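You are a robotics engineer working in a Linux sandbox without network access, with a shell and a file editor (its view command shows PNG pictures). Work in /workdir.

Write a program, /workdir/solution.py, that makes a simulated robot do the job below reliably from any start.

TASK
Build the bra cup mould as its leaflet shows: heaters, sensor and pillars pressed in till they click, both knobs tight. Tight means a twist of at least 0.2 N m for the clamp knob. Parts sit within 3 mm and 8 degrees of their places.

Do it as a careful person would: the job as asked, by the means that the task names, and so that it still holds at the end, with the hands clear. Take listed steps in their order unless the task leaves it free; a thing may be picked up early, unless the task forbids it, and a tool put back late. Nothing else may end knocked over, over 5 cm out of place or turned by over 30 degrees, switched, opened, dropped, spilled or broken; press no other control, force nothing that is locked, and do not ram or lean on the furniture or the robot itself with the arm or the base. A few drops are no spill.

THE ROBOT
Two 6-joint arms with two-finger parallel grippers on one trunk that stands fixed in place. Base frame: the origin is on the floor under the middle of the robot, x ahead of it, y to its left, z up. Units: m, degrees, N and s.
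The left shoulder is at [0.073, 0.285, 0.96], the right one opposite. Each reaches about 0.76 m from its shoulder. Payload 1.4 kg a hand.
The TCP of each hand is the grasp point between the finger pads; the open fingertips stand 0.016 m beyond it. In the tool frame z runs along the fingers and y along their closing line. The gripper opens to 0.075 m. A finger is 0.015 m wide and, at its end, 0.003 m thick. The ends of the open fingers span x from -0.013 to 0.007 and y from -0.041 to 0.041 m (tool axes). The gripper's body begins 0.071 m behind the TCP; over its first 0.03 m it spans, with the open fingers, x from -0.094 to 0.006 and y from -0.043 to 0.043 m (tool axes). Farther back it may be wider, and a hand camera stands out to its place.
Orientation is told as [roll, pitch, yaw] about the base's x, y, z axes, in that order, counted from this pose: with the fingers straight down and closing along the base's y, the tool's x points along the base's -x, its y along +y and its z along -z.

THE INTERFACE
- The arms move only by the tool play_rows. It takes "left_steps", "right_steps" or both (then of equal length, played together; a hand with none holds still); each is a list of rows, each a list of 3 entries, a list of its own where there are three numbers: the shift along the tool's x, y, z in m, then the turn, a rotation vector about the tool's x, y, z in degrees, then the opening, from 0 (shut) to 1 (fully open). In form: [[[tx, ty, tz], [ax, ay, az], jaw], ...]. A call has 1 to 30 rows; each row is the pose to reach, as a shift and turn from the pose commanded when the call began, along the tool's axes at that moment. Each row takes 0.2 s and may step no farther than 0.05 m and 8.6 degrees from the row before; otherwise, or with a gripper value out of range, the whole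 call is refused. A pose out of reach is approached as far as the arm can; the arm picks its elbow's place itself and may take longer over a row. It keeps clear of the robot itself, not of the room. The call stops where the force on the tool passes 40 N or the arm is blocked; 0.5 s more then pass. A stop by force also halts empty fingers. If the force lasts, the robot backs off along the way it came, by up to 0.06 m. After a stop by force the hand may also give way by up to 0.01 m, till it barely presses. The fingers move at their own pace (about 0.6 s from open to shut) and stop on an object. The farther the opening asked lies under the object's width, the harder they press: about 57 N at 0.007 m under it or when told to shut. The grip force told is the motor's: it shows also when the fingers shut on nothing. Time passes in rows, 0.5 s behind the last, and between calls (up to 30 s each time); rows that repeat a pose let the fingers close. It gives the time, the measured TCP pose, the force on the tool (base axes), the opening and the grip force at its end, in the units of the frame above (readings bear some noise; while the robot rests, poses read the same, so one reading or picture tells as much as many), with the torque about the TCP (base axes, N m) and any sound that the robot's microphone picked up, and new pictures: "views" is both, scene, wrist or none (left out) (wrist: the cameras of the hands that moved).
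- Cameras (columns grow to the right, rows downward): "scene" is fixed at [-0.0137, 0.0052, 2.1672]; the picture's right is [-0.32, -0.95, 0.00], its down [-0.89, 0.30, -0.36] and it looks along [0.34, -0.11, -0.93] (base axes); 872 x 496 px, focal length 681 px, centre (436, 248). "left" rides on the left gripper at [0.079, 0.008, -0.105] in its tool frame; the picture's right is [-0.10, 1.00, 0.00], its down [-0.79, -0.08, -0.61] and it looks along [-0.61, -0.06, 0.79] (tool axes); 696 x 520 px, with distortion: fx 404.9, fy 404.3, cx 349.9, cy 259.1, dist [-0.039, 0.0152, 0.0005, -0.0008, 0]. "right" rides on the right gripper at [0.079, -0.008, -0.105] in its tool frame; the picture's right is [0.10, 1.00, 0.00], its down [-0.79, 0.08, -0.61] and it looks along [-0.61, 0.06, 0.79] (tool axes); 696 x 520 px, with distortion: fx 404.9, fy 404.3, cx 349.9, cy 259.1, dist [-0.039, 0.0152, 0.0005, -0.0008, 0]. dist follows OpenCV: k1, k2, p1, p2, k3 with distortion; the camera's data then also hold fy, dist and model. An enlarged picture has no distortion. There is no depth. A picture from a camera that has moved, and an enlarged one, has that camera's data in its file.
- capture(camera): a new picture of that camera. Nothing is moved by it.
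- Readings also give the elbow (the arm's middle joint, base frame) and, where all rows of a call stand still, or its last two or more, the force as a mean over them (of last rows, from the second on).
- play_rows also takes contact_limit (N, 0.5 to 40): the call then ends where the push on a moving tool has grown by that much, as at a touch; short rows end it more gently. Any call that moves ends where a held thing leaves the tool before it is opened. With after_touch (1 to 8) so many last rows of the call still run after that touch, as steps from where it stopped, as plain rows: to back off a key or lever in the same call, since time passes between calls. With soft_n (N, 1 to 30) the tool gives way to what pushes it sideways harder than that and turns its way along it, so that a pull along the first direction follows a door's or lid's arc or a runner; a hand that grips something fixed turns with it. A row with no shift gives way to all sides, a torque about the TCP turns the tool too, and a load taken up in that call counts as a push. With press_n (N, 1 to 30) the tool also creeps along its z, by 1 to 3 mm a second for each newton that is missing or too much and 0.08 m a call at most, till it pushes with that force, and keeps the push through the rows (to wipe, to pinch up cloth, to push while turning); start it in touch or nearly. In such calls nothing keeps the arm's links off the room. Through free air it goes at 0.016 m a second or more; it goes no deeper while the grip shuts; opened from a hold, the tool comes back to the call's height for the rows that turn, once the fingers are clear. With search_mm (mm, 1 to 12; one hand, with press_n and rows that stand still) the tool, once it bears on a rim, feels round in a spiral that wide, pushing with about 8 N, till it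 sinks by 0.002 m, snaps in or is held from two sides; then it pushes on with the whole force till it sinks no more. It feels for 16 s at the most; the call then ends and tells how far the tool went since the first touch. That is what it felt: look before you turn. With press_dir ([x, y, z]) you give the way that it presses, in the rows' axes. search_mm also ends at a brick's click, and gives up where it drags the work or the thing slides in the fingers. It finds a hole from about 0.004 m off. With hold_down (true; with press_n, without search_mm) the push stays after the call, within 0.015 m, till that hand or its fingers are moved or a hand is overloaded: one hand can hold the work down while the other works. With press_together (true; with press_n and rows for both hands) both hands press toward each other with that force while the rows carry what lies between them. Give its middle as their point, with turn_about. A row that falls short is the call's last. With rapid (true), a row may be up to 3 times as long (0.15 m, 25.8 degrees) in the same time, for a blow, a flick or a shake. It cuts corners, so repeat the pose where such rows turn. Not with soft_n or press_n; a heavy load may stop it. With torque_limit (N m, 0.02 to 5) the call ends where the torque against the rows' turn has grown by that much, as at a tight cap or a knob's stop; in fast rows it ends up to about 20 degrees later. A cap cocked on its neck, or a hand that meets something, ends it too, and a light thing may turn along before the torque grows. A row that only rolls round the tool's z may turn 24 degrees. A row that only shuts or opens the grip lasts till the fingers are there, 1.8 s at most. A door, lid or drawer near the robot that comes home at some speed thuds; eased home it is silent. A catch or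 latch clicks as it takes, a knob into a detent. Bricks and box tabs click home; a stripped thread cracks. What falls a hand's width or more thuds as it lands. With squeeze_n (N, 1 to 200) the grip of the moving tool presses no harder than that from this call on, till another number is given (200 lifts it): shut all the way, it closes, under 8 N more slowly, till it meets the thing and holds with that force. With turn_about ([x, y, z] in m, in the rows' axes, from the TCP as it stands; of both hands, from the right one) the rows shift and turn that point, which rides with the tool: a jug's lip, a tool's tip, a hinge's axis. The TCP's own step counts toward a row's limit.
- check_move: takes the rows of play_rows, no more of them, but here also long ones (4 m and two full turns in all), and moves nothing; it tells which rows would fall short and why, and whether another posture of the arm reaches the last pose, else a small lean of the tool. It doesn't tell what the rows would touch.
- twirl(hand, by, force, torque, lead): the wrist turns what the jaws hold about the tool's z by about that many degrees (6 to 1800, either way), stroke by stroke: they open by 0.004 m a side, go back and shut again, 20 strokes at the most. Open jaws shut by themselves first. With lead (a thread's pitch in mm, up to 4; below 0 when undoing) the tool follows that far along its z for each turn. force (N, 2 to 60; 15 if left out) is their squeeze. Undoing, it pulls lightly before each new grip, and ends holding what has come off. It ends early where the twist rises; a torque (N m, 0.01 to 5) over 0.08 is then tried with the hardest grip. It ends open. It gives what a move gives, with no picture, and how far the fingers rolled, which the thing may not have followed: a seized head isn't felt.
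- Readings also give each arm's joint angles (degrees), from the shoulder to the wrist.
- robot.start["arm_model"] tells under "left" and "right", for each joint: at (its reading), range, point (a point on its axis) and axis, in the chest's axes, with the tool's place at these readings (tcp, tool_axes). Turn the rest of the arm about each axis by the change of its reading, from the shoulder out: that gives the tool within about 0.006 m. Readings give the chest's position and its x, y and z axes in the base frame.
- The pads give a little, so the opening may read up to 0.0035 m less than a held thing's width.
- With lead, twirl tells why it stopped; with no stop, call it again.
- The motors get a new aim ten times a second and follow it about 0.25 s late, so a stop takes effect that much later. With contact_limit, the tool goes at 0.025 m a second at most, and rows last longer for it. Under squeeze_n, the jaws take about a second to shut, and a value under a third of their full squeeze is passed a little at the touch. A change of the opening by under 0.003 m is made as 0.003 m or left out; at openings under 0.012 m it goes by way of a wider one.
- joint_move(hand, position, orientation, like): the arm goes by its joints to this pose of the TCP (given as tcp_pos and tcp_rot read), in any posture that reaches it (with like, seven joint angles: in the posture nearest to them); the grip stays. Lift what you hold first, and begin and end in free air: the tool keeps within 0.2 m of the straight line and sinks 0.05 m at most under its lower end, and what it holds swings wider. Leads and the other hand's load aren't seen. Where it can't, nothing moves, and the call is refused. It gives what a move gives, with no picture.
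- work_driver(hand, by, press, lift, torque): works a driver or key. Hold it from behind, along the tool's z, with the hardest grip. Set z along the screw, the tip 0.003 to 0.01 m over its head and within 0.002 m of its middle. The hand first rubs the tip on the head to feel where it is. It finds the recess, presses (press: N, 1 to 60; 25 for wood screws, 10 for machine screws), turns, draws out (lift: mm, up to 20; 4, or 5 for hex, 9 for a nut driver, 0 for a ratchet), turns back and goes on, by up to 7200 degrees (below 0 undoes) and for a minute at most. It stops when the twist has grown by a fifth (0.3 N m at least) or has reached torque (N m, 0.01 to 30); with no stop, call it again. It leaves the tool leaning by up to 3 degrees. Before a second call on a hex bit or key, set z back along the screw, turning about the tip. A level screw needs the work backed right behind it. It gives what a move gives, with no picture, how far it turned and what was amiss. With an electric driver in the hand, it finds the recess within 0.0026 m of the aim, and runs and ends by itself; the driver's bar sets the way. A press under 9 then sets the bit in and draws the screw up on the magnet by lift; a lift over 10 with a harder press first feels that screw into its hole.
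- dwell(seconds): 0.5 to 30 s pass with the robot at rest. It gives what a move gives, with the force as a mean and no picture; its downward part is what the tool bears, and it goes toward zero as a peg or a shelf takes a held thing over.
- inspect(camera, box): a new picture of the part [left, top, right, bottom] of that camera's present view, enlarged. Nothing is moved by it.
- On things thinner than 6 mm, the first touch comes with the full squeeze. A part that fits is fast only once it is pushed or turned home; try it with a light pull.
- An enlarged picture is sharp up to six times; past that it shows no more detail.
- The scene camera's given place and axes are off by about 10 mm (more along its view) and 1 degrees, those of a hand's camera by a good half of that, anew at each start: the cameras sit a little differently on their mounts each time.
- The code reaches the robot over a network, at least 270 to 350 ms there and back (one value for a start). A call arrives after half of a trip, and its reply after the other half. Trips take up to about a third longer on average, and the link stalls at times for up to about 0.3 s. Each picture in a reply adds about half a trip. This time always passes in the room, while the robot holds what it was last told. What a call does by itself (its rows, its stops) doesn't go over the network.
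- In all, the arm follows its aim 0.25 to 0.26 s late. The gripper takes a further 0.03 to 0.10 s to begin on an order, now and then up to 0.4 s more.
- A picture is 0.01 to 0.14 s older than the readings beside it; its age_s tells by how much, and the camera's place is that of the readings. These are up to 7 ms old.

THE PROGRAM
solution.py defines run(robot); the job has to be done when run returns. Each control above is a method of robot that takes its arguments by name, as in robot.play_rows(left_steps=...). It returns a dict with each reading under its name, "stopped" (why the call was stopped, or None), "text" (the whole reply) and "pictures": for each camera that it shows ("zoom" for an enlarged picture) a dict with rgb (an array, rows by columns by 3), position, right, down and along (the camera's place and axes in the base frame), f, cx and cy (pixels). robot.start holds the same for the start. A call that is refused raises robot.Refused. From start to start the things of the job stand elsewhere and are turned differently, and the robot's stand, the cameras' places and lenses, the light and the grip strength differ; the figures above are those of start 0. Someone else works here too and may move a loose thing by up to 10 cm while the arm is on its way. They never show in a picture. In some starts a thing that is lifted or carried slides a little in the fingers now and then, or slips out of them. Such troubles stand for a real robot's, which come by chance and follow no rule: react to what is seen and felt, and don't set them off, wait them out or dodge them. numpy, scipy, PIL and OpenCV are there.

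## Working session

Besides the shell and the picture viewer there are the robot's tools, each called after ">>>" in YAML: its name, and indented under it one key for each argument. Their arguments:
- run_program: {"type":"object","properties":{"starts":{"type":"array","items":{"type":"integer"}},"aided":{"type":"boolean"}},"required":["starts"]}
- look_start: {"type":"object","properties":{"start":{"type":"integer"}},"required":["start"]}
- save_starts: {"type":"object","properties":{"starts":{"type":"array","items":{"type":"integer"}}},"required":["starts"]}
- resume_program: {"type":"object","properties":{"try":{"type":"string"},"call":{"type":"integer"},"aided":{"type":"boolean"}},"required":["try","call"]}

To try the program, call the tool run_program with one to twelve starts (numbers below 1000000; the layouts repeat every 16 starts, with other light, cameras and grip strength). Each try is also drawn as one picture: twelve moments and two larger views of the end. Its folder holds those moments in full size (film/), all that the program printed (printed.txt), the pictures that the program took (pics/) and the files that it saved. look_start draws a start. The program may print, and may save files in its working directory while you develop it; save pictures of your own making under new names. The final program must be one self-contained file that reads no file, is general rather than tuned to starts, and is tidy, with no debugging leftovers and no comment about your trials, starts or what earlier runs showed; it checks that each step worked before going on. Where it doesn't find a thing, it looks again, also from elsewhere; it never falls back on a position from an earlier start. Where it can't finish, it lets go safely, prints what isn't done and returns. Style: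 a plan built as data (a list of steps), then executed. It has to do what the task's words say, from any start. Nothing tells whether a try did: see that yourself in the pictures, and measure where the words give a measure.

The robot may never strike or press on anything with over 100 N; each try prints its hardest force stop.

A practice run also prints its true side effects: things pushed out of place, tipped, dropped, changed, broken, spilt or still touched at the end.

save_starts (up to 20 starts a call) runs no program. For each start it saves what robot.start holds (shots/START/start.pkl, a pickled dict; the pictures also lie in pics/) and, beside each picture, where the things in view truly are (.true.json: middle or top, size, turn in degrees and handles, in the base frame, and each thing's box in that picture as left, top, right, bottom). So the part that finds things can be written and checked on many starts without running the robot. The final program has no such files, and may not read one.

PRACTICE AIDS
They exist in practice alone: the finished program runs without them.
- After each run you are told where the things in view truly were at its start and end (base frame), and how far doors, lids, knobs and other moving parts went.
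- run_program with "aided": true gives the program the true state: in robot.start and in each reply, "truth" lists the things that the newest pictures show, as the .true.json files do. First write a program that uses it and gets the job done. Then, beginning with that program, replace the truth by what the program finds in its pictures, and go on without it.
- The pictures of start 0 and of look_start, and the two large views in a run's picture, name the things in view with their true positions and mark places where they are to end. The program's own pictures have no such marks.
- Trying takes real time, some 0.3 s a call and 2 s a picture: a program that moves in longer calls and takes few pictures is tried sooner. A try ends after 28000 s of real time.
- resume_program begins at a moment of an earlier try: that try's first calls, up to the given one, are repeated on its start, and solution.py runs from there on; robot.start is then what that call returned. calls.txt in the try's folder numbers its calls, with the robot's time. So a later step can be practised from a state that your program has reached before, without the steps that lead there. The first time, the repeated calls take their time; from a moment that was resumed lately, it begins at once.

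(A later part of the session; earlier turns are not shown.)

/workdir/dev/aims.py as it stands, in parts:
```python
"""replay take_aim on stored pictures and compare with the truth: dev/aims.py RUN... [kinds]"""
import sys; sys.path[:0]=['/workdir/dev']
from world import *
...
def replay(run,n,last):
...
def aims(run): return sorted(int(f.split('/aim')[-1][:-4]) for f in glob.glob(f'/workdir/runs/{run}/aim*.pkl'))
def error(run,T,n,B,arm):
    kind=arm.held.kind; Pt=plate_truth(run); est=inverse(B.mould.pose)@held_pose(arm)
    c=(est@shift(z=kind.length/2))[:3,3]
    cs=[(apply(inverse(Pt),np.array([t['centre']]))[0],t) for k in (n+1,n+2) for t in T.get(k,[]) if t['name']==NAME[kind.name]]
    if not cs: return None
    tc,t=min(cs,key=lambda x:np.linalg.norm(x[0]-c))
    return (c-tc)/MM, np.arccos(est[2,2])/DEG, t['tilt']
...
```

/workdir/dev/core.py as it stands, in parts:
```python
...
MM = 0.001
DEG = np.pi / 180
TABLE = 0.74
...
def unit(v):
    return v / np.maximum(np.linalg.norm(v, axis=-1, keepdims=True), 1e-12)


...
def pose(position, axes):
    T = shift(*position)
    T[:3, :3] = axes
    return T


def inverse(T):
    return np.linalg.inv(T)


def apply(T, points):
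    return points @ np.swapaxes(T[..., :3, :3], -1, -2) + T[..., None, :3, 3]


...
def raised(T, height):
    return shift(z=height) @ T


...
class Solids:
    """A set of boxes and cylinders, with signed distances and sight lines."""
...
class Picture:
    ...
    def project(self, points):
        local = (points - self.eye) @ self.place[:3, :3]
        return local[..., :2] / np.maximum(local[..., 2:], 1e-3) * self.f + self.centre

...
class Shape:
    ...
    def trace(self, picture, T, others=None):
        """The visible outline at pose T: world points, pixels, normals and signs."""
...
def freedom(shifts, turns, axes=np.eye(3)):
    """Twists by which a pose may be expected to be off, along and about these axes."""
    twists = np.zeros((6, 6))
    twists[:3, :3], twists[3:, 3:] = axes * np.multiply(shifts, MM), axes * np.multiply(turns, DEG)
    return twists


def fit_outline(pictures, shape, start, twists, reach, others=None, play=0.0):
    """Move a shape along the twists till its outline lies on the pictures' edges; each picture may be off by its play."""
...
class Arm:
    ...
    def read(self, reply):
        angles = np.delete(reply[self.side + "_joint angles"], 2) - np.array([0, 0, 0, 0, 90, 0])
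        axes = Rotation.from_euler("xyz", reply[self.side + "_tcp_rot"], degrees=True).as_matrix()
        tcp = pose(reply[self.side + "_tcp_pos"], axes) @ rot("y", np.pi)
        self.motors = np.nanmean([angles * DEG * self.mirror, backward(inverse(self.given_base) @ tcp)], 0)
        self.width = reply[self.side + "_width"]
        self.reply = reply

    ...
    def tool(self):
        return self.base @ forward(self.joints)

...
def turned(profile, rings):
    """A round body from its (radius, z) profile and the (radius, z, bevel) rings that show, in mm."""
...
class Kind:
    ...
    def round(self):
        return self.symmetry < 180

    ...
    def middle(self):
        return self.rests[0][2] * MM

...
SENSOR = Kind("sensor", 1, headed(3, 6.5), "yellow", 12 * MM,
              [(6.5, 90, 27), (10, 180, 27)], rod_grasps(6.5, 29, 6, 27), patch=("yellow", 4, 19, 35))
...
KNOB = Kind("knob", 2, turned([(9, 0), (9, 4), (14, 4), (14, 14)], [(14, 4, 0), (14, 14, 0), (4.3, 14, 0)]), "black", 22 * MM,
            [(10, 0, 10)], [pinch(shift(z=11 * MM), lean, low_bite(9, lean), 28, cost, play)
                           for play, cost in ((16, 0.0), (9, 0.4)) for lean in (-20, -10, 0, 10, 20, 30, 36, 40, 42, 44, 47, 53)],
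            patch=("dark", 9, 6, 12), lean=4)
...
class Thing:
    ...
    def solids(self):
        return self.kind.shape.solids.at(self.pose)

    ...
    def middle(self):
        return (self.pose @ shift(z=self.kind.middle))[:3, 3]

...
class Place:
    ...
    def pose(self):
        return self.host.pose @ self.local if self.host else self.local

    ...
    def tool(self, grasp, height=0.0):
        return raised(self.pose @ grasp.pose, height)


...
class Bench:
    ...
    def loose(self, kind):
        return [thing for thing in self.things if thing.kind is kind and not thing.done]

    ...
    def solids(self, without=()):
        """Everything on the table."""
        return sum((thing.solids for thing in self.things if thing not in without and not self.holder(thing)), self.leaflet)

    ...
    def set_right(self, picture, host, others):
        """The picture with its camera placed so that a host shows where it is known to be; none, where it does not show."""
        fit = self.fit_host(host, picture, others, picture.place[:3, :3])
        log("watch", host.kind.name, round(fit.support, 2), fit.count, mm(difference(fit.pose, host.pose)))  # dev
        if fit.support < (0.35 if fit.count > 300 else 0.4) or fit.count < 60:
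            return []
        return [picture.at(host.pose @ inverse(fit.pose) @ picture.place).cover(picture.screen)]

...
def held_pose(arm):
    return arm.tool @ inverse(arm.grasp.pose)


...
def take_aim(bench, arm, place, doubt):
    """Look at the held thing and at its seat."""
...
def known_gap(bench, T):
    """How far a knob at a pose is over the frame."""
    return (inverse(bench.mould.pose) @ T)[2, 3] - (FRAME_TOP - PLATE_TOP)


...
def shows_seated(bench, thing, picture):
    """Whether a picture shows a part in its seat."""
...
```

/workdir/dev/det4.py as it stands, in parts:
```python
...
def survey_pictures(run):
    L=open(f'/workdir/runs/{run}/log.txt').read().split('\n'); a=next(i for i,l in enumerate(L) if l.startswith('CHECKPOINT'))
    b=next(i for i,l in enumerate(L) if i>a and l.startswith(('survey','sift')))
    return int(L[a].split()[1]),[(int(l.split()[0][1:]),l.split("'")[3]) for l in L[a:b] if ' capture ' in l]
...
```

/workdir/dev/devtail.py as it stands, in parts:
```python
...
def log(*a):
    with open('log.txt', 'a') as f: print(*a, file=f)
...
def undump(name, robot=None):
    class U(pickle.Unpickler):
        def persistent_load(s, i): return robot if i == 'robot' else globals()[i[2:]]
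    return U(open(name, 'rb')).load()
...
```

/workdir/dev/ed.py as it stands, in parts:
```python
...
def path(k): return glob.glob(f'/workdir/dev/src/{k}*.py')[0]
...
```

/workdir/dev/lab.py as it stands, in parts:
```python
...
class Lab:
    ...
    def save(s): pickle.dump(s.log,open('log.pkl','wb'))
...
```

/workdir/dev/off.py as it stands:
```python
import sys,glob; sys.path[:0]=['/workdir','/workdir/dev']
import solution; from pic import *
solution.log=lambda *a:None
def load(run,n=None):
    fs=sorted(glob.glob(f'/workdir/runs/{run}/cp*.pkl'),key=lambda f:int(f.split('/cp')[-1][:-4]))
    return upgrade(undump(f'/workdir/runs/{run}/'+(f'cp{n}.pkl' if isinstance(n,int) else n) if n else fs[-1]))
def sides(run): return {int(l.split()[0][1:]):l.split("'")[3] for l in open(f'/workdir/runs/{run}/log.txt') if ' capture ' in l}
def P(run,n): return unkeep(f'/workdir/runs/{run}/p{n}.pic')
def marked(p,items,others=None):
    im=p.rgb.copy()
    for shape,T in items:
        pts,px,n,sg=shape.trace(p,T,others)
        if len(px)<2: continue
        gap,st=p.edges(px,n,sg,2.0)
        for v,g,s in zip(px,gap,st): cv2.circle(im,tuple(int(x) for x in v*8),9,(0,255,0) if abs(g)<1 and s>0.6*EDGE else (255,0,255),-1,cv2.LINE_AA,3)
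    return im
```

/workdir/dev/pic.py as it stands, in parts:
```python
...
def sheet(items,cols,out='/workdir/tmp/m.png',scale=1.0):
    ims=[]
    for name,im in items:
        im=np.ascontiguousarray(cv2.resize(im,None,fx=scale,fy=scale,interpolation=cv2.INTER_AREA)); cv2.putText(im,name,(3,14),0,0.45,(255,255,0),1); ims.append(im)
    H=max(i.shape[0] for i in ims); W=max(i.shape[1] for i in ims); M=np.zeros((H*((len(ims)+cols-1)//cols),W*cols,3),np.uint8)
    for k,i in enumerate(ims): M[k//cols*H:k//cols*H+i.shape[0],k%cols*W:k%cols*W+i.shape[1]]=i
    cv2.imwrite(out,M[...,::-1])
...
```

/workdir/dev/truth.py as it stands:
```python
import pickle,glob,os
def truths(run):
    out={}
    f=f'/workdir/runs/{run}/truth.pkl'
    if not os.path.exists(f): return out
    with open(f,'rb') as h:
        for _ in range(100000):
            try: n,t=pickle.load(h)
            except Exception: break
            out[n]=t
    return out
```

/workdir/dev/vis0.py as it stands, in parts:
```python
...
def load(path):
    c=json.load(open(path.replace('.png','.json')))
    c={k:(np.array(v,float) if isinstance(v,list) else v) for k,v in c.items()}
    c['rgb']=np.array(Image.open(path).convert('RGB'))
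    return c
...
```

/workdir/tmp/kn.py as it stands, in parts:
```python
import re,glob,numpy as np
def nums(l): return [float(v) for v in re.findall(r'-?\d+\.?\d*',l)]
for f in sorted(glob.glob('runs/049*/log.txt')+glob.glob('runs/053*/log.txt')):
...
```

```bash
cd /workdir; sed -n 130,332p dev/src/20_picture.py
```

```text
def disc(radius):
    return cv2.getStructuringElement(cv2.MORPH_ELLIPSE, (2 * radius + 1, 2 * radius + 1))


@dataclass
class Shape:
    """A body: solids that fill it and the lines that show in pictures.

    rings are (x, y, z, radius, sign, bevel) about the z axis, with sign 1 where they are darker inside.
    cones are (x, y, z0, radius0, z1, radius1) and show by their flanks. lines are pairs of points.
    Of a shadow only the outer edge shows.
    """
    solids: Solids
    rings: list = field(default_factory=list)
    cones: list = field(default_factory=list)
    lines: list = field(default_factory=list)
    shadow: bool = False

    def plus(self, other, at):
        """This shape with another one standing at a point."""
        x, y, z = at
        return Shape(self.solids + other.solids.at(shift(*at)),
                     self.rings + [np.add(ring, (x, y, z, 0, 0, 0)) for ring in other.rings],
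                     self.cones + [np.add(cone, (x, y, z, 0, z, 0)) for cone in other.cones],
                     self.lines + [np.add(line, at) for line in other.lines])

    def outline(self, T, eye, spacing):
        """Points, tangents and contrast signs of the lines at pose T, hidden ones too."""
        eye = apply(inverse(T), eye[None])[0]
        parts = []

        def add_line(a, b):
            count = min(max(int(np.linalg.norm(b - a) / spacing), 2), 40)
            along = (np.arange(count)[:, None] + 0.5) / count
            parts.append((a + (b - a) * along, np.tile(unit(b - a), (count, 1)), np.zeros(count)))

        for x, y, z, radius, sign, bevel in self.rings:
            count = min(max(int(2 * np.pi * radius / spacing), 12), 96)
            angle = np.arange(count)[:, None] * 2 * np.pi / count
            out = np.cos(angle) * X + np.sin(angle) * Y
            if self.shadow:
                out = out[(out @ (eye - [x, y, z]) > radius) != ((eye[2] > z) == (z > self.solids.poses[0, 2, 3]))]
            aside = np.abs(out @ (eye - [x, y, z]) - radius)[:, None]
            share = aside / (aside + abs(eye[2] - z) + 1e-9)
            parts.append(([x, y, z] + (radius - share * abs(bevel)) * out - (1 - share) * bevel * Z, np.cross(Z, out),
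                          np.full(len(out), sign * np.sign(eye[2] - z))))
        for x, y, z0, r0, z1, r1 in self.cones:
            cosine = (r0 + (eye[2] - z0) * (r1 - r0) / (z1 - z0)) / max(np.hypot(eye[0] - x, eye[1] - y), 1e-6)
            if abs(cosine) < 0.9:
                for sense in (-1, 1):
                    angle = np.arctan2(eye[1] - y, eye[0] - x) + sense * np.arccos(cosine)
                    out = np.array([np.cos(angle), np.sin(angle), 0])
                    add_line([x, y, z0] + r0 * out, [x, y, z1] + r1 * out)
        for a, b in self.lines:
            add_line(np.array(a, float), np.array(b, float))
        points, tangents, signs = (np.concatenate(column) for column in zip(*parts))
        return apply(T, points), tangents @ T[:3, :3].T, signs

    def trace(self, picture, T, others=None):
        """The visible outline at pose T: world points, pixels, normals and signs."""
        points, tangents, signs = self.outline(T, picture.eye, 3 * picture.pixel_size(T[:3, 3]))
        pixels = picture.project(points)
        run = picture.project(points + 0.1 * MM * tangents) - pixels
        normals = unit(run)[:, ::-1] * [-1, 1]
        seen = picture.sees(pixels) & (np.hypot(*run.T) * ((points - picture.eye) @ picture.place[:3, 2]) > 0.032 * MM * picture.f)
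        seen[seen] = ~self.solids.at(T).hide(points[seen], picture.eye)
        seen[seen] = ~(picture.screen + (others or Solids())).hide(points[seen], picture.eye, -0.9 * MM)
        return points[seen], pixels[seen], normals[seen], signs[seen]


@dataclass
class Fit:
    """A fitted pose, the share of the visible outline that lies on edges, and its size.

    colour is the share of a part's painted patch that shows its colour, where enough of that is in view.
    """
    pose: np.ndarray
    support: float
    count: int
    colour: float = np.nan

    @property
    def good(self):
        return self.support > 0.55 and self.count > 20

    @property
    def merit(self):
        return self.support ** 2 * self.count ** 0.25


def freedom(shifts, turns, axes=np.eye(3)):
    """Twists by which a pose may be expected to be off, along and about these axes."""
    twists = np.zeros((6, 6))
    twists[:3, :3], twists[3:, 3:] = axes * np.multiply(shifts, MM), axes * np.multiply(turns, DEG)
    return twists


def fit_outline(pictures, shape, start, twists, reach, others=None, play=0.0):
    """Move a shape along the twists till its outline lies on the pictures' edges; each picture may be off by its play."""
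    slides = np.eye(6 + 2 * len(pictures))[6:].reshape(len(pictures), 2, -1)
    twists = np.pad(twists, ((0, 0), (0, 2 * len(pictures))))
    amounts, T, found = np.zeros(twists.shape[1]), start, Fit(start, 0.0, 0)
    for share in (1.0, 0.6, 0.3, 0.1, 0.0):
        rows, gaps, strengths, widths, bearings = [], [], [], [], []
        for picture, slide, slack in zip(pictures, slides, np.broadcast_to(play, len(pictures))):
            points, pixels, normals, signs = shape.trace(picture, T, others)
            if len(points) < 4:
                continue
            pixel = picture.pixel_size(T[:3, 3])
            width, slide = max(2.0, share * reach / pixel), slide * slack / pixel
            gap, strength = picture.edges(pixels + slide @ amounts, normals, signs, width)
            local = (points - picture.eye) @ picture.place[:3, :3]
            pull = np.c_[normals, -np.sum(normals * local[:, :2], 1) / local[:, 2]] * picture.f / local[:, 2:]
            pull = pull @ picture.place[:3, :3].T
            rows.append(np.c_[pull, np.cross(points - T[:3, 3], pull)] @ twists + normals @ slide)
            gaps.append(gap), strengths.append(strength), widths.append(np.full(len(gap), width))
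            bearings.append(np.arctan2(normals[:, 1], normals[:, 0]) % np.pi // (np.pi / 6))
        if not rows:
            return found
        rows, gaps, strengths, widths, bearings = map(np.concatenate, (rows, gaps, strengths, widths, bearings))
        trust = np.clip(strengths / (3 * EDGE), 0, 1) ** 2
        step = np.zeros_like(amounts)
        for tightness in (1.0, 0.5, 0.3, 0.3):
            weight = trust / (1 + ((gaps - rows @ step) / (tightness * widths)) ** 2) ** 2 / (0.4 * widths) ** 2
            step = np.linalg.solve(rows.T * weight @ rows + np.eye(len(step)), rows.T * weight @ gaps - amounts)
        amounts = amounts + step
        T = moved(start, twists @ amounts)
        rarity = 1 / (np.sum(bearings[:, None] == bearings, 1) + 0.15 * len(gaps))
        found = Fit(T, np.average((strengths > 0.6 * EDGE) & (np.abs(gaps - rows @ step) < 1.0), weights=rarity), len(gaps))
    return found


def outline_scores(picture, shape, poses, offsets, slack):
    """How well a shape's outline meets the picture's edges, for each pose and each shift of it."""
    pixel = picture.pixel_size(poses[0][:3, 3])
    maps = edge_maps(picture, int(np.clip(round(slack / pixel), 1, 10)))
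    (rows, columns), axes = picture.clear.shape, picture.place[:3, :3]
    shifts = np.float32(offsets @ axes).T[:, :, None]
    scores = []
    for T in poses:
        points, tangents, _ = shape.outline(T, picture.eye, max(4 * pixel, 2 * slack))
        run = picture.project(points + 0.1 * MM * tangents) - picture.project(points)
        directions = np.round(np.arctan2(run[:, 1], run[:, 0]) / (np.pi / 8)).astype(np.int32) % 8
        x, y, z = np.float32((points - picture.eye) @ axes).T[:, None] + shifts
        scale = float(picture.f) / np.maximum(z, 0.01)
        u = np.clip(x * scale + float(picture.centre[0] + 0.5), 0, columns - 1).astype(np.int32)
        v = np.clip(y * scale + float(picture.centre[1] + 0.5), 0, rows - 1).astype(np.int32)
        at = v * columns + u
        scores.append(maps.take(at + directions * rows * columns).sum(1) / (picture.clear.take(at).sum(1) + 0.3 * len(points)))
    return np.array(scores) / 100


def search_outline(pictures, shape, poses, offsets, slack, count):
    """The few shifted poses at which a shape's outline best meets the pictures' edges."""
    scores = sum(outline_scores(picture, shape, poses, offsets, slack) for picture in pictures)
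    return [(scores[k].max(), shift(*offsets[scores[k].argmax()]) @ poses[k]) for k in np.argsort(-scores.max(1))[:count]]


def dark_holes(picture, height):
    """Middles (as complex numbers) and diameters of the round dark spots on a level plane."""
    grey = cv2.GaussianBlur(picture.rgb.max(2), (0, 0), 0.7)
    middles, sizes = [], []
    for level in np.geomspace(14, 130, 9):
        for contour in cv2.findContours((grey < level).astype(np.uint8), cv2.RETR_LIST, cv2.CHAIN_APPROX_NONE)[0]:
            if not 10 <= len(contour) <= 500 or cv2.contourArea(contour, True) > 0:
                continue
            rim = (picture.on_level(contour[:, 0].astype(float), height)[:, :2] / MM).astype(np.float32)
            (x, y), (short, long), _ = cv2.fitEllipse(rim)
            if 3 < short and long < min(40, 1.5 * short) and cv2.contourArea(rim) > 0.72 * short * long:
                middle = complex(x, y) * MM
                size = (short + long) / 2 * MM + picture.pixel_size(np.array([x * MM, y * MM, height]))
                twins = [k for k, m in enumerate(middles) if abs(m - middle) < 3 * MM]
                if twins:
                    middles[twins[0]], sizes[twins[0]] = middle, size
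                else:
                    middles.append(middle), sizes.append(size)
    return np.array(middles), np.array(sizes)


def match_holes(picture, pattern, height, slack, near=None):
    """Find a pattern of (x, y, radius) holes: the pose, and the pixels of the matched holes."""
    seen, sizes = dark_holes(picture, height)
    if len(seen) < 4:
        return None, {}
    model = pattern[:, 0] + 1j * pattern[:, 1]
    alike = np.abs(np.log(sizes[:, None] / 2 / pattern[:, 2])) < 0.35
    spot, hole = np.nonzero(alike)
    a, b = np.triu_indices(len(spot), 1)
    a, b = a[hole[a] != hole[b]], b[hole[a] != hole[b]]
    turn = (seen[spot[a]] - seen[spot[b]]) / (model[hole[a]] - model[hole[b]])
    origin = seen[spot[a]] - turn * model[hole[a]]
    keep = np.abs(np.abs(turn) - 1) < slack
    if near is not None:
        keep &= (np.abs(origin - complex(*near[:2, 3])) < 0.09) & (np.abs(turn - complex(*near[:2, 0])) < 0.35)
    if not keep.any():
        return None, {}
    turn, origin = turn[keep], origin[keep]
    gaps = np.abs((turn[:, None] * model + origin[:, None])[:, None] - seen[:, None]) + ~alike
    tolerance = 2 * MM + 0.05 * slack
    best = (np.maximum(0, 1 - (gaps.min(1) / tolerance) ** 2).sum(1) + 0.2 * turn.real).argmax()
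    pixels = picture.project(np.c_[seen.real, seen.imag, np.full(len(seen), height)])
    matched = {k: pixels[gap.argmin()] for k, gap in enumerate(gaps[best].T) if gap.min() < tolerance}
    return shift(origin[best].real, origin[best].imag, height) @ rot("z", np.angle(turn[best])), matched
```

```bash
cd /workdir; cat > tmp/kv.py <<'E'
import sys; sys.path[:0]=['/workdir/dev']
from aims import *
VAR={'14':(14,14,14,4.3),'13.7':(13.7,13.7,13.7,4.3),'13.4':(13.4,13.4,13.4,4.3),'t13.4':(14,13.4,13.7,4.3)}
def shape(rb,rt,rf,rh): return turned([(9,0),(9,4),(rf,4),(rf,14)],[(rb,4,0),(rt,14,0),(rh,14,0)])
res={k:[] for k in VAR}
for run in sys.argv[1:]:
    T=truths(run); last=load(run).last_pictures; prev=-99
    for n in aims(run)[-14:]:
        B,arm,place,pics=replay(run,n,last)
        first=n-prev>14; 
        if arm.held.kind is not KNOB or place.host is not B.mould: continue
        prev=n
        if not first: continue
        line=f'{run[4:]}:{n}{arm.side[0]} t{np.arccos(-arm.tool[2,2])/DEG:.0f}'
        for name,v in VAR.items():
            KNOB.shape=shape(*v)
            B,arm,place,pics=replay(run,n,last); logs=[]; solution.log=lambda *a: logs.append(a)
            try: take_aim(B,arm,place,0)
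            except Exception as e: print(n,'X',e); continue
            e=error(run,T,n,B,arm); h=[l for l in logs if l[0]=='held'][0]
            if e is None: continue
            ray=unit(held_pose(arm)[:3,3]-(arm.tool@arm.mount)[:3,3]); ray=B.mould.pose[:3,:3].T@ray
            res[name].append(np.r_[e[0],e[0]@ray,h[2]]); line+=f' | {name} {e[0].round(1)} d{e[0]@ray:.1f} s{h[2]}'
        print(re.sub(r' +',' ',line),flush=True)
for k,v in res.items(): v=np.array(v); print(k,'mean',v.mean(0).round(2),'rms xy',np.sqrt(np.mean(v[:,0]**2+v[:,1]**2)).round(2))
E
(timeout 400 python3 tmp/kv.py 049_start19 049_start22 049_start23 049_start24 049_start25 > tmp/k1.txt 2>&1 & timeout 400 python3 tmp/kv.py 049_start26 049_start30 049_start31 049_start34 049_start37 049_start61 > tmp/k2.txt 2>&1; wait); cat tmp/k1.txt tmp/k2.txt
```

```text
start19:637r t20
start19:710r t20
start19:838r t19
start22:713r t20
start22:807r t1
start22:870r t0
start23:577r t10
start23:654r t10
start24:662l t21
start24:755l t10
start25:690r t37
start25:785r t11
/workdir/tmp/kv.py:25: RuntimeWarning: Mean of empty slice.
  for k,v in res.items(): v=np.array(v); print(k,'mean',v.mean(0).round(2),'rms xy',np.sqrt(np.mean(v[:,0]**2+v[:,1]**2)).round(2))
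numpy/_core/_methods.py:144: RuntimeWarning: invalid value encountered in scalar divide
  ret = ret.dtype.type(ret / rcount)
Traceback (most recent call last):
  File "/workdir/tmp/kv.py", line 25, in <module>
    for k,v in res.items(): v=np.array(v); print(k,'mean',v.mean(0).round(2),'rms xy',np.sqrt(np.mean(v[:,0]**2+v[:,1]**2)).round(2))
                                                                                                      ~^^^^^
IndexError: too many indices for array: array is 1-dimensional, but 2 were indexed
start26:612r t21
start26:729r t1
start30:878r t45 | 14 [ 13.7 -14.1 0.3] d8.6 s0.66 | 13.7 [ 13.1 -14.3 0.4] d8.0 s0.7 | 13.4 [ 12.1 -14.5 0.5] d7.0 s0.74 | t13.4 [ 14.6 -13.8 0. ] d9.6 s0.68
start30:1037l t42 | 14 [14.6 -0.4 -0.5] d9.9 s0.71 | 13.7 [13.7 0.6 -0.2] d8.5 s0.72 | 13.4 [13.1 1.1 -0.1] d7.7 s0.71 | t13.4 [14. 0.2 -0.4] d9.0 s0.76
start31:643r t20
start31:745r t10
start34:566r t36
start34:679r t10
start37:628r t10
start37:713r t29
start61:624r t10 | 14 [ 0.6 0.6 -2.3] d2.4 s0.88 | 13.7 [-0.4 -0.1 -1. ] d0.6 s0.9 | 13.4 [-1.5 -0.8 0.4] d-1.3 s0.91 | t13.4 [ 0.2 0.3 -1.7] d1.5 s0.84
start61:710r t10 | 14 [-0.3 -0.4 0.8] d-0.7 s0.67 | 13.7 [-0.1 -0.7 0.6] d-0.7 s0.78 | 13.4 [ 0.1 -0.9 0.5] d-0.7 s0.79 | t13.4 [ 0.1 -0.2 0.7] d-0.7 s0.68
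14 mean [ 7.16 -3.57 -0.44  5.04  0.73] rms xy 12.26
13.7 mean [ 6.56 -3.61 -0.06  4.09  0.77] rms xy 11.87
13.4 mean [ 5.93 -3.77  0.32  3.17  0.79] rms xy 11.55
t13.4 mean [ 7.22 -3.37 -0.33  4.85  0.74] rms xy 12.25
```

```bash
cd /workdir; cat > tmp/v1.py <<'E'
import sys; sys.path[:0]=['/workdir/dev']
from world import *
run='053_start112'; B=undump(f'runs/{run}/cp296.pkl'); t=B.loose(SENSOR)[0]; print((t.pose[:3]*[1,1,1,1000]).round(2))
ims=[]
for n in (299,301):
    p=P(run,n); u=p.project(t.middle[None])[0].astype(int); im=p.rgb.copy()
    for v in SENSOR.shape.trace(p,t.pose)[1]: cv2.circle(im,tuple(int(x) for x in v),0,(0,255,0),-1)
    ims.append((str(n),im))
E2=undump(f'runs/{run}/end304.pkl'); a=E2.arms[0]; t=E2.loose(SENSOR)[0]
print((t.pose[:3]*[1,1,1,1000]).round(2)); print('tool',(a.tool[:3]*[1,1,1,1000]).round(2)); print('sensor ends in tool',(apply(inverse(a.tool),apply(t.pose,np.outer([0,.037],Z)))/MM).round(1), 'sunk',t.sunk)
print('tips z',((apply(a.tool,np.array([[.007,-.026,.016],[.007,.026,.016]]))[:,2]-TABLE)/MM).round(1))
sheet(ims,2)
E
python3 tmp/v1.py
```

```text
[[   0.     -0.99    0.11  698.52]
 [   0.      0.11    0.99 -497.56]
 [  -1.      0.      0.    746.5 ]]
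[[   0.     -1.      0.1   698.66]
 [   0.      0.1     1.   -498.29]
 [  -1.      0.      0.    746.5 ]]
tool [[  -0.71    0.12    0.69  690.52]
 [   0.14    0.99   -0.03 -480.37]
 [  -0.69    0.08   -0.72  758.09]]
sensor ends in tool [[ -0.3 -17.6  14.5]
 [  2.3  19.2  15.9]] sunk 0.0
tips z [-0.3  3.8]
```

View /workdir/tmp/m.png

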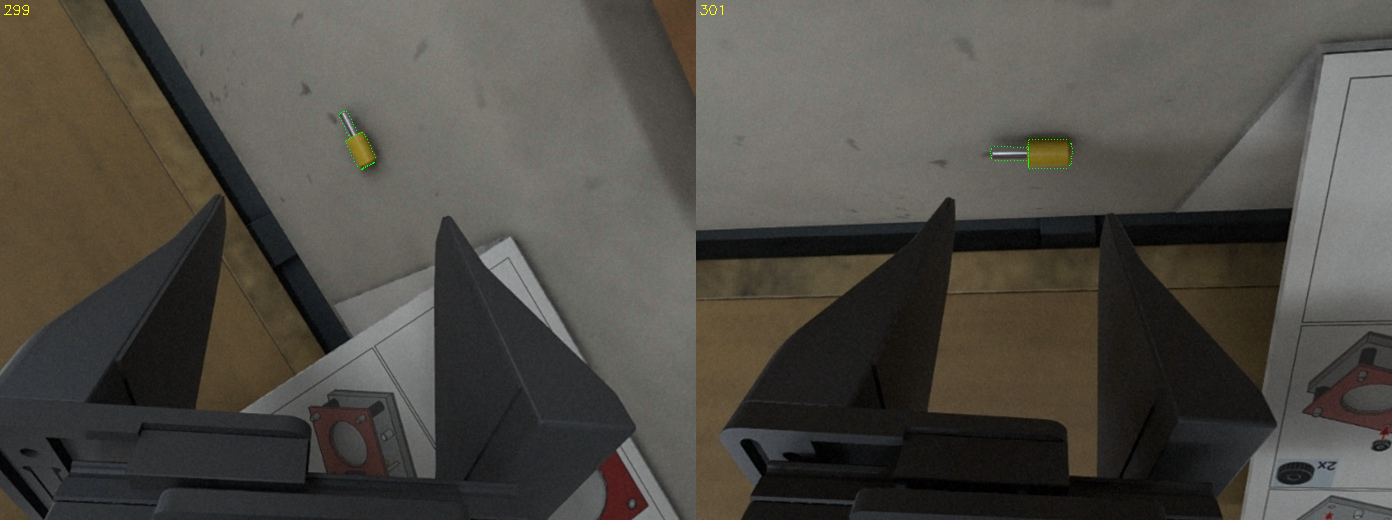

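```bash
cd /workdir; cat > tmp/kv.py <<'E'
import sys; sys.path[:0]=['/workdir/dev']
from aims import *
def nums(l): return [float(v) for v in re.findall(r'-?\d+\.?\d*',l)]
VAR={'14':(14,14,14,4.3),'13.7':(13.7,13.7,13.7,4.3),'13.5':(13.5,13.5,13.5,4.3),'13.3':(13.3,13.3,13.3,4.3)}
def shape(rb,rt,rf,rh): return turned([(9,0),(9,4),(rf,4),(rf,14)],[(rb,4,0),(rt,14,0),(rh,14,0)])
res={k:[] for k in VAR}
for run in sys.argv[1:]:
    last=load(run).last_pictures; L=open(f'runs/{run}/log.txt').read().split('\n'); n=0; cases=[]; aim=None
    for l in L:
        if l.startswith('   #'): n=int(l.split()[0][1:])
        if l.startswith('held knob'): aim=max(a for a in aims(run) if a<n)
        if l.startswith('peck'): pk=nums(l)
        if l.startswith('sits knob') and aim:
            if nums(l)[0]>.6: cases.append((aim,np.array(pk[1:4]),n))
            aim=None
    for n,at,sit in cases:
        line=''
        for name,v in VAR.items():
            KNOB.shape=shape(*v)
            B,arm,place,pics=replay(run,n,last); logs=[]; solution.log=lambda *a: logs.append(a)
            take_aim(B,arm,place,0); h=[l for l in logs if l[0]=='held'][0]
            est=(held_pose(arm)-place.pose)[:3,3]/MM
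            if name=='14': est0=est; line=f'{run[4:]}:{n}{arm.side[0]} t{np.arccos(-arm.tool[2,2])/DEG:.0f}'
            ray=unit((held_pose(arm)[:3,3]-(arm.tool@arm.mount)[:3,3])*[1,1,0]); a=at+est-est0
            t=arm.held; t.pose=place.pose; t.host=B.mould; arm.held=None; p=P(run,sit); logs.clear(); shows_seated(B,t,p); s=[l for l in logs if l[0]=='sits'][0]
            r2=unit((t.middle-p.eye)*[1,1,0])
            res[name].append([a@ray,np.cross(ray,a)[2],h[4][0],h[4][2],h[2],s[4]@r2,s[4][2],s[2]]); line+=f' | {a@ray:.1f} z{h[4][2]:.1f} s{s[4]@r2:.1f}'
        print(line,flush=True)
np.save(f'tmp/kv{sys.argv[1]}.npy',np.array(list(res.values())))
E
(timeout 400 python3 tmp/kv.py 053_start102 053_start103 053_start104 053_start105 053_start106 053_start108 049_start22 049_start31 > tmp/k1.txt 2>&1 & timeout 400 python3 tmp/kv.py 053_start110 053_start111 053_start113 053_start114 053_start115 049_start19 049_start26 049_start23 > tmp/k2.txt 2>&1; wait); cat tmp/k1.txt tmp/k2.txt; python3 -c "
import numpy as np
v=np.concatenate([np.load('tmp/kv053_start102.npy'),np.load('tmp/kv053_start110.npy')],1); print('along side heldx heldz sup | sitsalong sitsz sup'); print(v.mean(1).round(2)); print(v.std(1).round(2))"
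```

```text
start102:574r t21 | 4.4 z2.4 s2.2 | 3.2 z1.2 s1.4 | 2.2 z0.2 s0.6 | 1.2 z-0.8 s-0.3
start103:598r t10 | 2.0 z-0.7 s1.0 | 0.9 z-1.9 s-0.3 | 0.1 z-2.8 s-1.2 | -0.6 z-3.5 s-2.0
start103:718r t1 | 2.7 z1.6 s1.7 | 1.8 z0.4 s0.5 | 1.0 z-0.4 s-0.4 | -0.3 z-1.6 s-1.4
start104:665l t20 | 2.2 z1.8 s1.7 | 1.0 z0.7 s0.6 | 0.1 z-0.2 s-0.4 | -0.7 z-1.0 s-1.3
start104:747l t9 | 2.4 z5.1 s1.7 | 1.1 z3.5 s0.3 | 0.4 z2.7 s-0.7 | -0.6 z1.5 s-1.7
start105:655r t36 | 1.0 z-0.0 s1.9 | 0.2 z-0.8 s0.6 | -0.3 z-1.2 s-0.0 | -1.1 z-1.8 s-0.4
start105:760r t10 | 3.1 z3.2 s2.2 | 1.8 z1.7 s0.9 | 0.9 z0.6 s-0.2 | 0.1 z-0.3 s-1.3
start106:593r t20 | 1.3 z1.1 s1.2 | 0.4 z0.3 s0.2 | -0.1 z-0.1 s-0.6 | -1.0 z-0.9 s-1.2
start106:720r t1 | 0.8 z4.2 s1.6 | -0.4 z2.8 s0.3 | -1.1 z1.9 s-0.4 | -2.1 z1.0 s-1.3
start108:750r t20 | 3.5 z2.8 s2.4 | 2.5 z1.8 s1.2 | 1.8 z1.1 s0.3 | 0.9 z0.2 s-0.5
start108:844r t35 | 3.1 z0.9 s2.0 | 1.9 z-0.1 s0.5 | 1.0 z-0.9 s0.1 | 0.1 z-1.7 s-0.6
start22:723r t20 | 3.2 z3.2 s2.1 | 2.2 z2.3 s0.8 | 1.4 z1.6 s0.1 | 0.5 z0.7 s-0.6
start22:892r t1 | 4.4 z2.7 s1.9 | 3.6 z1.7 s0.5 | 2.9 z0.8 s-0.4 | 2.7 z0.2 s-1.3
start31:664r t20 | 4.0 z2.6 s1.9 | 2.8 z1.5 s0.6 | 1.9 z0.6 s0.1 | 1.0 z-0.2 s-0.4
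start31:745r t10 | 3.5 z-0.7 s1.5 | 3.2 z-0.5 s0.7 | 3.0 z-0.4 s0.0 | 2.3 z-0.3 s-0.6
start110:981r t48 | -0.3 z-2.9 s0.1 | -0.3 z-3.2 s-0.9 | 0.1 z-2.4 s-1.0 | -1.1 z-3.7 s-1.3
start110:1213r t31 | 2.6 z0.0 s2.1 | 1.1 z-1.3 s0.8 | -0.1 z-2.3 s-0.1 | -0.9 z-2.9 s-1.0
start111:729r t20 | 0.3 z0.0 s0.6 | 0.0 z0.6 s0.2 | -0.3 z0.1 s-0.2 | -0.9 z-1.7 s-0.4
start111:813r t9 | 0.4 z-0.7 s1.1 | 0.4 z-0.6 s0.1 | 1.1 z-0.4 s-0.4 | 0.9 z-0.3 s-1.0
start113:627r t37 | 4.9 z0.1 s1.6 | 3.9 z-0.8 s0.5 | 3.8 z-0.9 s-0.1 | 3.5 z-1.1 s-0.7
start113:749r t20 | 2.5 z2.1 s1.7 | 1.5 z1.1 s0.4 | 0.7 z0.3 s-0.3 | 0.0 z-0.3 s-1.1
start114:632r t36 | 1.9 z-1.2 s1.6 | -0.1 z-2.7 s0.3 | -0.4 z-3.0 s-0.3 | -1.5 z-3.9 s-0.6
start114:753r t11 | 2.6 z-1.8 s2.0 | 1.4 z-3.0 s0.7 | 0.7 z-3.8 s-0.5 | -0.4 z-4.8 s-1.5
start115:593r t20 | 3.1 z2.5 s1.8 | 1.7 z1.1 s0.4 | 0.8 z0.1 s-0.3 | -0.0 z-0.8 s-1.1
start115:694r t20 | 4.0 z0.8 s1.6 | 2.9 z-0.3 s0.2 | 2.2 z-1.1 s-0.3 | 1.4 z-1.9 s-1.1
start19:745r t19 | 4.6 z0.2 s2.8 | 3.4 z-1.1 s1.4 | 2.6 z-1.9 s0.6 | 1.7 z-2.9 s-0.3
start19:838r t19 | 2.7 z3.6 s2.1 | 1.8 z2.7 s0.7 | -1.6 z-0.7 s-0.3 | -2.5 z-1.6 s-1.3
start26:645r t20 | 4.1 z2.5 s2.2 | 2.9 z1.3 s1.7 | 2.2 z0.6 s1.0 | 1.2 z-0.5 s0.0
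start26:729r t1 | 3.0 z3.3 s1.0 | 2.5 z2.5 s-0.2 | 1.9 z1.5 s-1.0 | 0.9 z0.3 s-1.9
start23:577r t10 | 3.3 z2.1 s1.5 | 2.1 z0.8 s0.2 | 1.4 z0.1 s-0.5 | 0.7 z-0.7 s-0.9
start23:688r t11 | 3.0 z-0.7 s2.4 | 1.4 z-2.3 s0.6 | 0.5 z-3.3 s-0.4 | -0.7 z-4.6 s-1.5
along side heldx heldz sup | sitsalong sitsz sup
[[ 2.73  0.33 -0.21  1.29  0.76  1.71 -1.74  0.87]
 [ 1.71  0.37  0.56  0.3   0.79  0.52 -0.14  0.89]
 [ 0.99  0.4   1.14 -0.44  0.79 -0.24  0.95  0.87]
 [ 0.15  0.41  1.76 -1.29  0.78 -0.99  2.    0.83]]
[[1.29 1.61 1.48 1.87 0.12 0.55 1.42 0.06]
 [1.2  1.61 1.58 1.75 0.13 0.51 0.81 0.06]
 [1.23 1.6  1.57 1.55 0.12 0.46 0.66 0.07]
 [1.35 1.61 1.63 1.59 0.11 0.5  1.01 0.07]]
```

```bash
cd /workdir; cat > tmp/kp.py <<'E'
import re,glob,numpy as np
def nums(l): return [float(v) for v in re.findall(r'-?\d+\.?\d*',l)]
for f in sorted(glob.glob('runs/04[89]*/log.txt')+glob.glob('runs/05[13]*/log.txt')):
    L=open(f).read().split('\n')
    for i,l in enumerate(L):
        if l.startswith('seize knob') and int(l.split()[-1])>=30:
            o='';k=-1
            for x in L[i+1:i+400]:
                if x.startswith('held'): o+=f' H{nums(x)[4]}'
                if x.startswith('peck'): v=nums(x); o+=('>' if v[0]==k else ' ')+f'{v[3]}'; k=v[0]
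                if x.startswith('lowered'): o+=' L'+x.split()[1]
                if x.startswith('knob '): o+=' gap'+x.split()[-1]; break
                if x.startswith(('TROUBLE','seize')): o+=' '+x[:4]; break
            if k>=0: print(f[5:-8].replace('start',''),l.split()[2][0],'t'+l.split()[-1],o)
E
python3 tmp/kp.py; cat > tmp/kg.py <<'E'
import sys; sys.path[:0]=['/workdir/dev']
from aims import *
def shape(r): return turned([(9,0),(9,4),(r,4),(r,14)],[(r,4,0),(r,14,0),(4.3,14,0)])
solution.log=lambda *a:None
for run in sys.argv[1:]:
    L=open(f'runs/{run}/log.txt').read().split('\n'); n=0; lastk=None; out=''
    for l in L:
        if l.startswith('   #'): n=int(l.split()[0][1:])
        if l.startswith('knob '): lastk=(n,int(l.split()[2]),l.split()[-1])
        if l.startswith('CHECKPOINT') and lastk:
            B=undump(f'runs/{run}/cp{l.split()[1]}.pkl'); k,c,seen=lastk; lastk=None
            knob=[t for t in B.things if t.kind is KNOB and t.done]
            ks=[j for j in (k-1,k) if os.path.exists(f'runs/{run}/p{j}.pic')]; pics=[P(run,j) for j in ks]
            knob=min(knob,key=lambda t:np.linalg.norm(t.middle-pics[0].eye-pics[0].place[:3,2]*.16))
            if c>1: pics=[pics[0]]+B.set_right(pics[1],B.mould,Solids())
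            else: pics=pics[:1]
            out+=f' | log {seen} n{c}:'
            for r in (14,13.5):
                fit=max((fit_outline(pics,shape(r),raised(knob.pose,h*MM),freedom([.7,.7,2],[.1]*3),2*MM,B.solids([knob,B.mould])) for h in (0,-3,3)),key=lambda f:f.support)
                out+=f' {known_gap(B,fit.pose)/MM:.1f}({fit.support:.2f})'
    print(run,out,flush=True)
E
(python3 tmp/kg.py 053_start102 053_start103 053_start104 053_start105 053_start106 053_start108 & python3 tmp/kg.py 053_start110 053_start111 053_start113 053_start114 053_start115; wait); grep -h "^knob \|^stroke\|^TROUBLE.*knob 2\|^back" runs/053_start110/log.txt | tail -62 | cut -c1-150
```

```text
048_17 r t36  H-0.3 -5.7>-5.4 L0.9 gap7.7
048_18 r t36  H-2.3 -0.1 -0.5 -0.4 1.0 H-0.7 -5.6>-5.0 L1.5 gap8.7
048_20 r t44  H-0.9 2.4 -7.7>-5.0 L2.0 gap8.7
048_21 r t36  H-0.6 -7.2>-7.8 L-0.4 gap7.4
048_27 r t30  H0.6 0.7 -1.1 -0.2 -0.3 H0.8 -5.6>-4.0 L2.4 gap7.7
048_28 r t36  H0.7 -6.7>-6.1 L0.3 gap8.0
049_25 r t36  H1.0 -5.9>-4.2 L0.7 gap8.3
049_30 r t44  H-3.5 3.6 -0.5 -2.0 -1.0 H-3.0 3.5 -6.5>-4.9 L3.4 gap8.0
049_30 l t42  H1.7 -7.0>-7.7 L0.0 gap7.8
049_34 r t36  H-0.4 -5.1>-4.1 L2.1 gap8.6
049_37 r t30  H-1.3 -0.7 -7.1>-6.8 L-0.7 gap7.9
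051_33 r t36  H0.9 -6.4>-5.2 L0.7 gap8.0
051_36 r t44  H0.8 2.9 -6.7>-5.5 L2.9 gap8.3
051_43 r t30  H2.2 -5.4>-3.7 -2.3>-1.0 -2.1>-0.9 -2.2>-1.0 H1.9 1.7 -0.3 -0.3 -0.2 -0.0 H2.0 1.6 0.5 -0.7 -0.4 0.0 0.1 H0.0 3.2 -7.4>-6.4 L2.7 gap7.8
051_44 r t36  H-0.1 -7.5>-6.7 L-0.4 gap7.6
051_46 r t47  H0.3 3.4 -0.4 0.2 -7.5>-4.2 L3.0 gap10.0
051_46 r t30  H0.5 1.4 -4.8>-5.5 L1.3 gap8.0
051_50 r t36  H-0.2 -6.1>-4.9 L0.7 gap8.7
053_105 r t36  H-0.2 -4.4>-3.5 5.3 -5.6>-4.3 L2.4 gap8.2
053_108 r t36  H0.9 0.5 -0.1 -4.7>-6.2 L0.3 gap8.9
053_110 r t47  H-3.2 5.3 -5.5>-2.4 0.5 -5.0>-6.8 L5.5 H0.3 2.9 -0.5 -0.6 -0.0 0.2 H0.9 2.1 0.2 -0.4 -1.2 -0.4 -0.0 H-3.6 3.3 -0.9 -0.6 -0.8 -1.0 TROU
053_110 r t47  H-0.1 -3.7>-0.9 -3.7>-0.6 4.2 1.2 H0.2 3.4 0.0 0.4 -0.3 -0.5 H-1.5 3.8 1.2 -6.4>-3.4 -6.4>-2.1 0.1 -6.8>-3.8 H-2.4 5.1 1.9 1.5 2.1 1.9 TROU
053_110 r t47  H-2.9 1.9 -1.0 -7.2>-5.1 L1.9 gap8.3
053_110 r t30  H0.5 -6.4>-4.6 L1.2 gap8.6
053_113 r t36  H1.2 -5.7>-4.8 L1.2 gap7.8
053_114 r t36  H-1.3 -5.6>-4.3 L0.6 gap8.2
053_start102  | log 0.8 n2: 0.8(0.76) 1.0(0.78)
053_start110  | log 1.1 n2: 1.1(0.79) 1.1(0.82) | log 1.2 n2: 1.2(0.71) 1.2(0.68)
053_start103  | log 0.4 n2: 0.4(0.77) 0.6(0.77) | log 0.4 n2: 0.3(0.58) 0.1(0.83)
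053_start111  | log 0.9 n2: 1.0(0.64) 0.9(0.78) | log 1.1 n2: 1.2(0.67) 1.1(0.86)
053_start104  | log 0.4 n2: 0.4(0.69) 0.6(0.80) | log -0.2 n2: -0.2(0.76) -0.1(0.82)
053_start113  | log 0.5 n2: 0.5(0.64) 0.6(0.73) | log 0.4 n2: 0.4(0.67) 0.5(0.87)
053_start105  | log 0.4 n2: 0.4(0.76) 0.6(0.76) | log 0.9 n2: 0.9(0.80) 0.9(0.92)
053_start114  | log 0.2 n2: 0.2(0.72) 0.4(0.69) | log 0.4 n2: 0.3(0.63) 0.6(0.70)
053_start106  | log 0.3 n2: 0.3(0.88) 0.6(0.76) | log 0.1 n2: 0.1(0.66) 0.1(0.86)
053_start115  | log 0.8 n2: 0.8(0.72) 0.8(0.88) | log -0.1 n2: -0.1(0.72) 0.0(0.92)
053_start108  | log 0.6 n2: 0.7(0.65) 1.0(0.69) | log 1.2 n2: 1.3(0.67) 1.2(0.89)
knob 0.74 2 7.5 8.6
back [-12.9  -5.  -17.6  -1.8   4.5  -0.1]
stroke 0 right 0 18 18 True 0.0251 0.05  [-1.9 -1.   1.8  0.1  0.3  0.4]
back [-3.4 -1.7 -1.6 -0.5  0.9  0.1]
stroke 1 right 0 18 18 True 0.0 0.05  [-1.5 -1.1  9.6 -0.2 -0.2  0.6]
back [-0.1  1.8  0.1 -0.  -0.1  0.1]
stroke 2 right 0 18 18 True 0.0 0.02  [ 4.8  1.4 14.   0.5 -2.1  0.1]
TROUBLE 1234 fit knob 2 of 2 : the fingers have lost the knob @ fit_part>tighten
knob 0.8 2 8.2 8.2
back [ 4.6 -8.7 20.8 -1.8 -2.4  0.2]
stroke 0 left 0 18 18 True 0.0254 -0.01  [ 22.3 -15.7  37.7  -5.2  -6.7   0.3]
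back [ 5.5 -8.4 18.1 -2.2 -2.  -0.2]
stroke 1 left 0 18 18 True 0.0257 0.07  [ 15.4 -10.9  22.9  -4.1  -4.2   0.4]
back [ 4.1 -4.9 16.3 -2.2 -1.7 -0.3]
stroke 2 left 0 18 18 True 0.0251 0.07  [ 16.4 -10.1  19.4  -3.3  -4.6   0.3]
back [ 5.2 -6.5 18.3 -2.  -2.1 -0.2]
stroke 3 left 0 18 18 True 0.0 0.07  [ 25.1 -21.1  34.7  -7.4  -8.3  -1.5]
TROUBLE 1260 fit knob 2 of 2 : the left arm was stopped: out of reach @ fit_part>tighten>follow>send
knob 0.8 2 6.8 7.1
back [ 6.8  1.4  9.7  0.5 -1.7 -0.3]
stroke 0 right 0 19 19 True 0.0254 0.0  [ -9.1 -11.  -16.   -1.7   3.9  -0.6]
back [ 4.8  0.7  5.9  0.1 -1.5 -0.2]
stroke 1 right 0 19 19 True 0.0251 -0.01  [ -8.6 -11.6 -15.1  -2.1   3.4  -1. ]
back [ 2.9  0.2  5.9  0.2 -0.8  0.2]
stroke 2 right 0 19 19 False 0.0251 -0.06  [-1.3 -3.1 -1.3 -0.5  0.3  2.5]
back [-3.9 -3.9 -8.3 -0.6  1.   0.5]
stroke 3 right 8 11 11 True 0.0257 0.02  [-2.7 -3.2 -6.  -0.3  0.5  0.1]
back [ 0.4 -1.6  0.2 -0.2 -0.3  0. ]
stroke 4 right 0 19 19 True 0.0257 0.02  [ -7.   -8.8 -11.   -1.5   2.1  -0.5]
back [ 1.9  0.4  1.3  0.  -0.1  0.2]
stroke 5 right 0 19 19 True 0.0257 -0.01  [-5.3 -8.8 -7.6 -1.4  1.2 -0.6]
back [-0.4 -0.5 -0.4 -0.1 -0.1  0. ]
stroke 6 right 0 19 19 True 0.0257 -0.02  [-6.5 -8.7 -9.2 -1.6  1.6 -0.8]
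knob 0.28 2 4.0 6.6
back [ 0.7  0.1  0.4 -0.  -0.3 -0. ]
stroke 7 right 0 19 19 True 0.0257 0.03  [ -7.2 -11.  -11.7  -2.    2.4  -0.7]
back [ 0.1 -1.1  2.   0.1 -0.3 -0.1]
stroke 8 right 0 19 19 True 0.0257 0.03  [-0.2 -3.4  0.5 -0.1 -0.3 -0.3]
back [ 1.   1.1  2.1 -0.1 -0.4  0.4]
stroke 9 right 0 19 19 True 0.0257 0.04  [-1.3 -6.1 -3.7 -0.9  0.5 -0.2]
back [-0.   0.5  0.4 -0.3  0.2 -0. ]
stroke 10 right 0 19 19 True 0.0257 -0.02  [-4.6 -8.9 -8.9 -1.6  1.2 -0.4]
back [-3.4 -1.4 -5.1  0.2  0.3  0.1]
stroke 11 right 6 13 13 True 0.0251 0.04  [-0.9 -2.7 -1.2 -0.1 -0.4  0.1]
back [-4.2 -0.5 -3.7 -0.   0.6  0. ]
stroke 12 right 6 13 13 True 0.0257 0.01  [ 0.6 -2.2  0.  -0.3 -0.3 -0. ]
back [-0.2 -1.8 -2.   0.3  0.1  0.2]
stroke 13 right 6 13 13 True 0.0248 0.04  [ 0.  -2.4 -1.3 -0.1 -0.1 -0.2]
knob 0.68 2 1.5 1.5
back [-1.6  0.4 -2.8 -0.   0.5  0.1]
stroke 14 right 6 13 13 True 0.0257 0.0  [-1.2  0.2 -1.4  0.1  0.3  0. ]
back [-0.9  0.4 -0.2  0.2  0.1 -0.1]
stroke 15 right 6 13 13 True 0.0248 0.05  [-1.   0.1  1.   0.2 -0.   0.3]
back [-1.7 -0.4 -2.9  0.   0.3 -0.1]
stroke 16 right 6 13 13 True 0.0257 0.29  [-1.5  0.2 -1.2 -0.1  0.8  1.7]
back [-0.2  0.8  1.6  0.3  0.1  0.1]
stroke 17 right 8 11 11 True 0.0245 0.44  [ 0.7  0.4  2.5 -0.4 -0.6  2.4]
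back [-1.7 -0.1 -3.4  0.   0.3 -0. ]
stroke 18 right 8 11 11 True 0.0257 0.42  [ 0.2  0.2 -2.7 -0.4  0.3  2.4]
back [ 0.4  0.1 -2.4 -0.2  0.1 -0.1]
stroke 19 right 8 11 11 True 0.0251 0.67  [ 0.2  0.3 -1.  -0.1 -0.3  3.1]
knob 0.71 2 0.7 1.2
```

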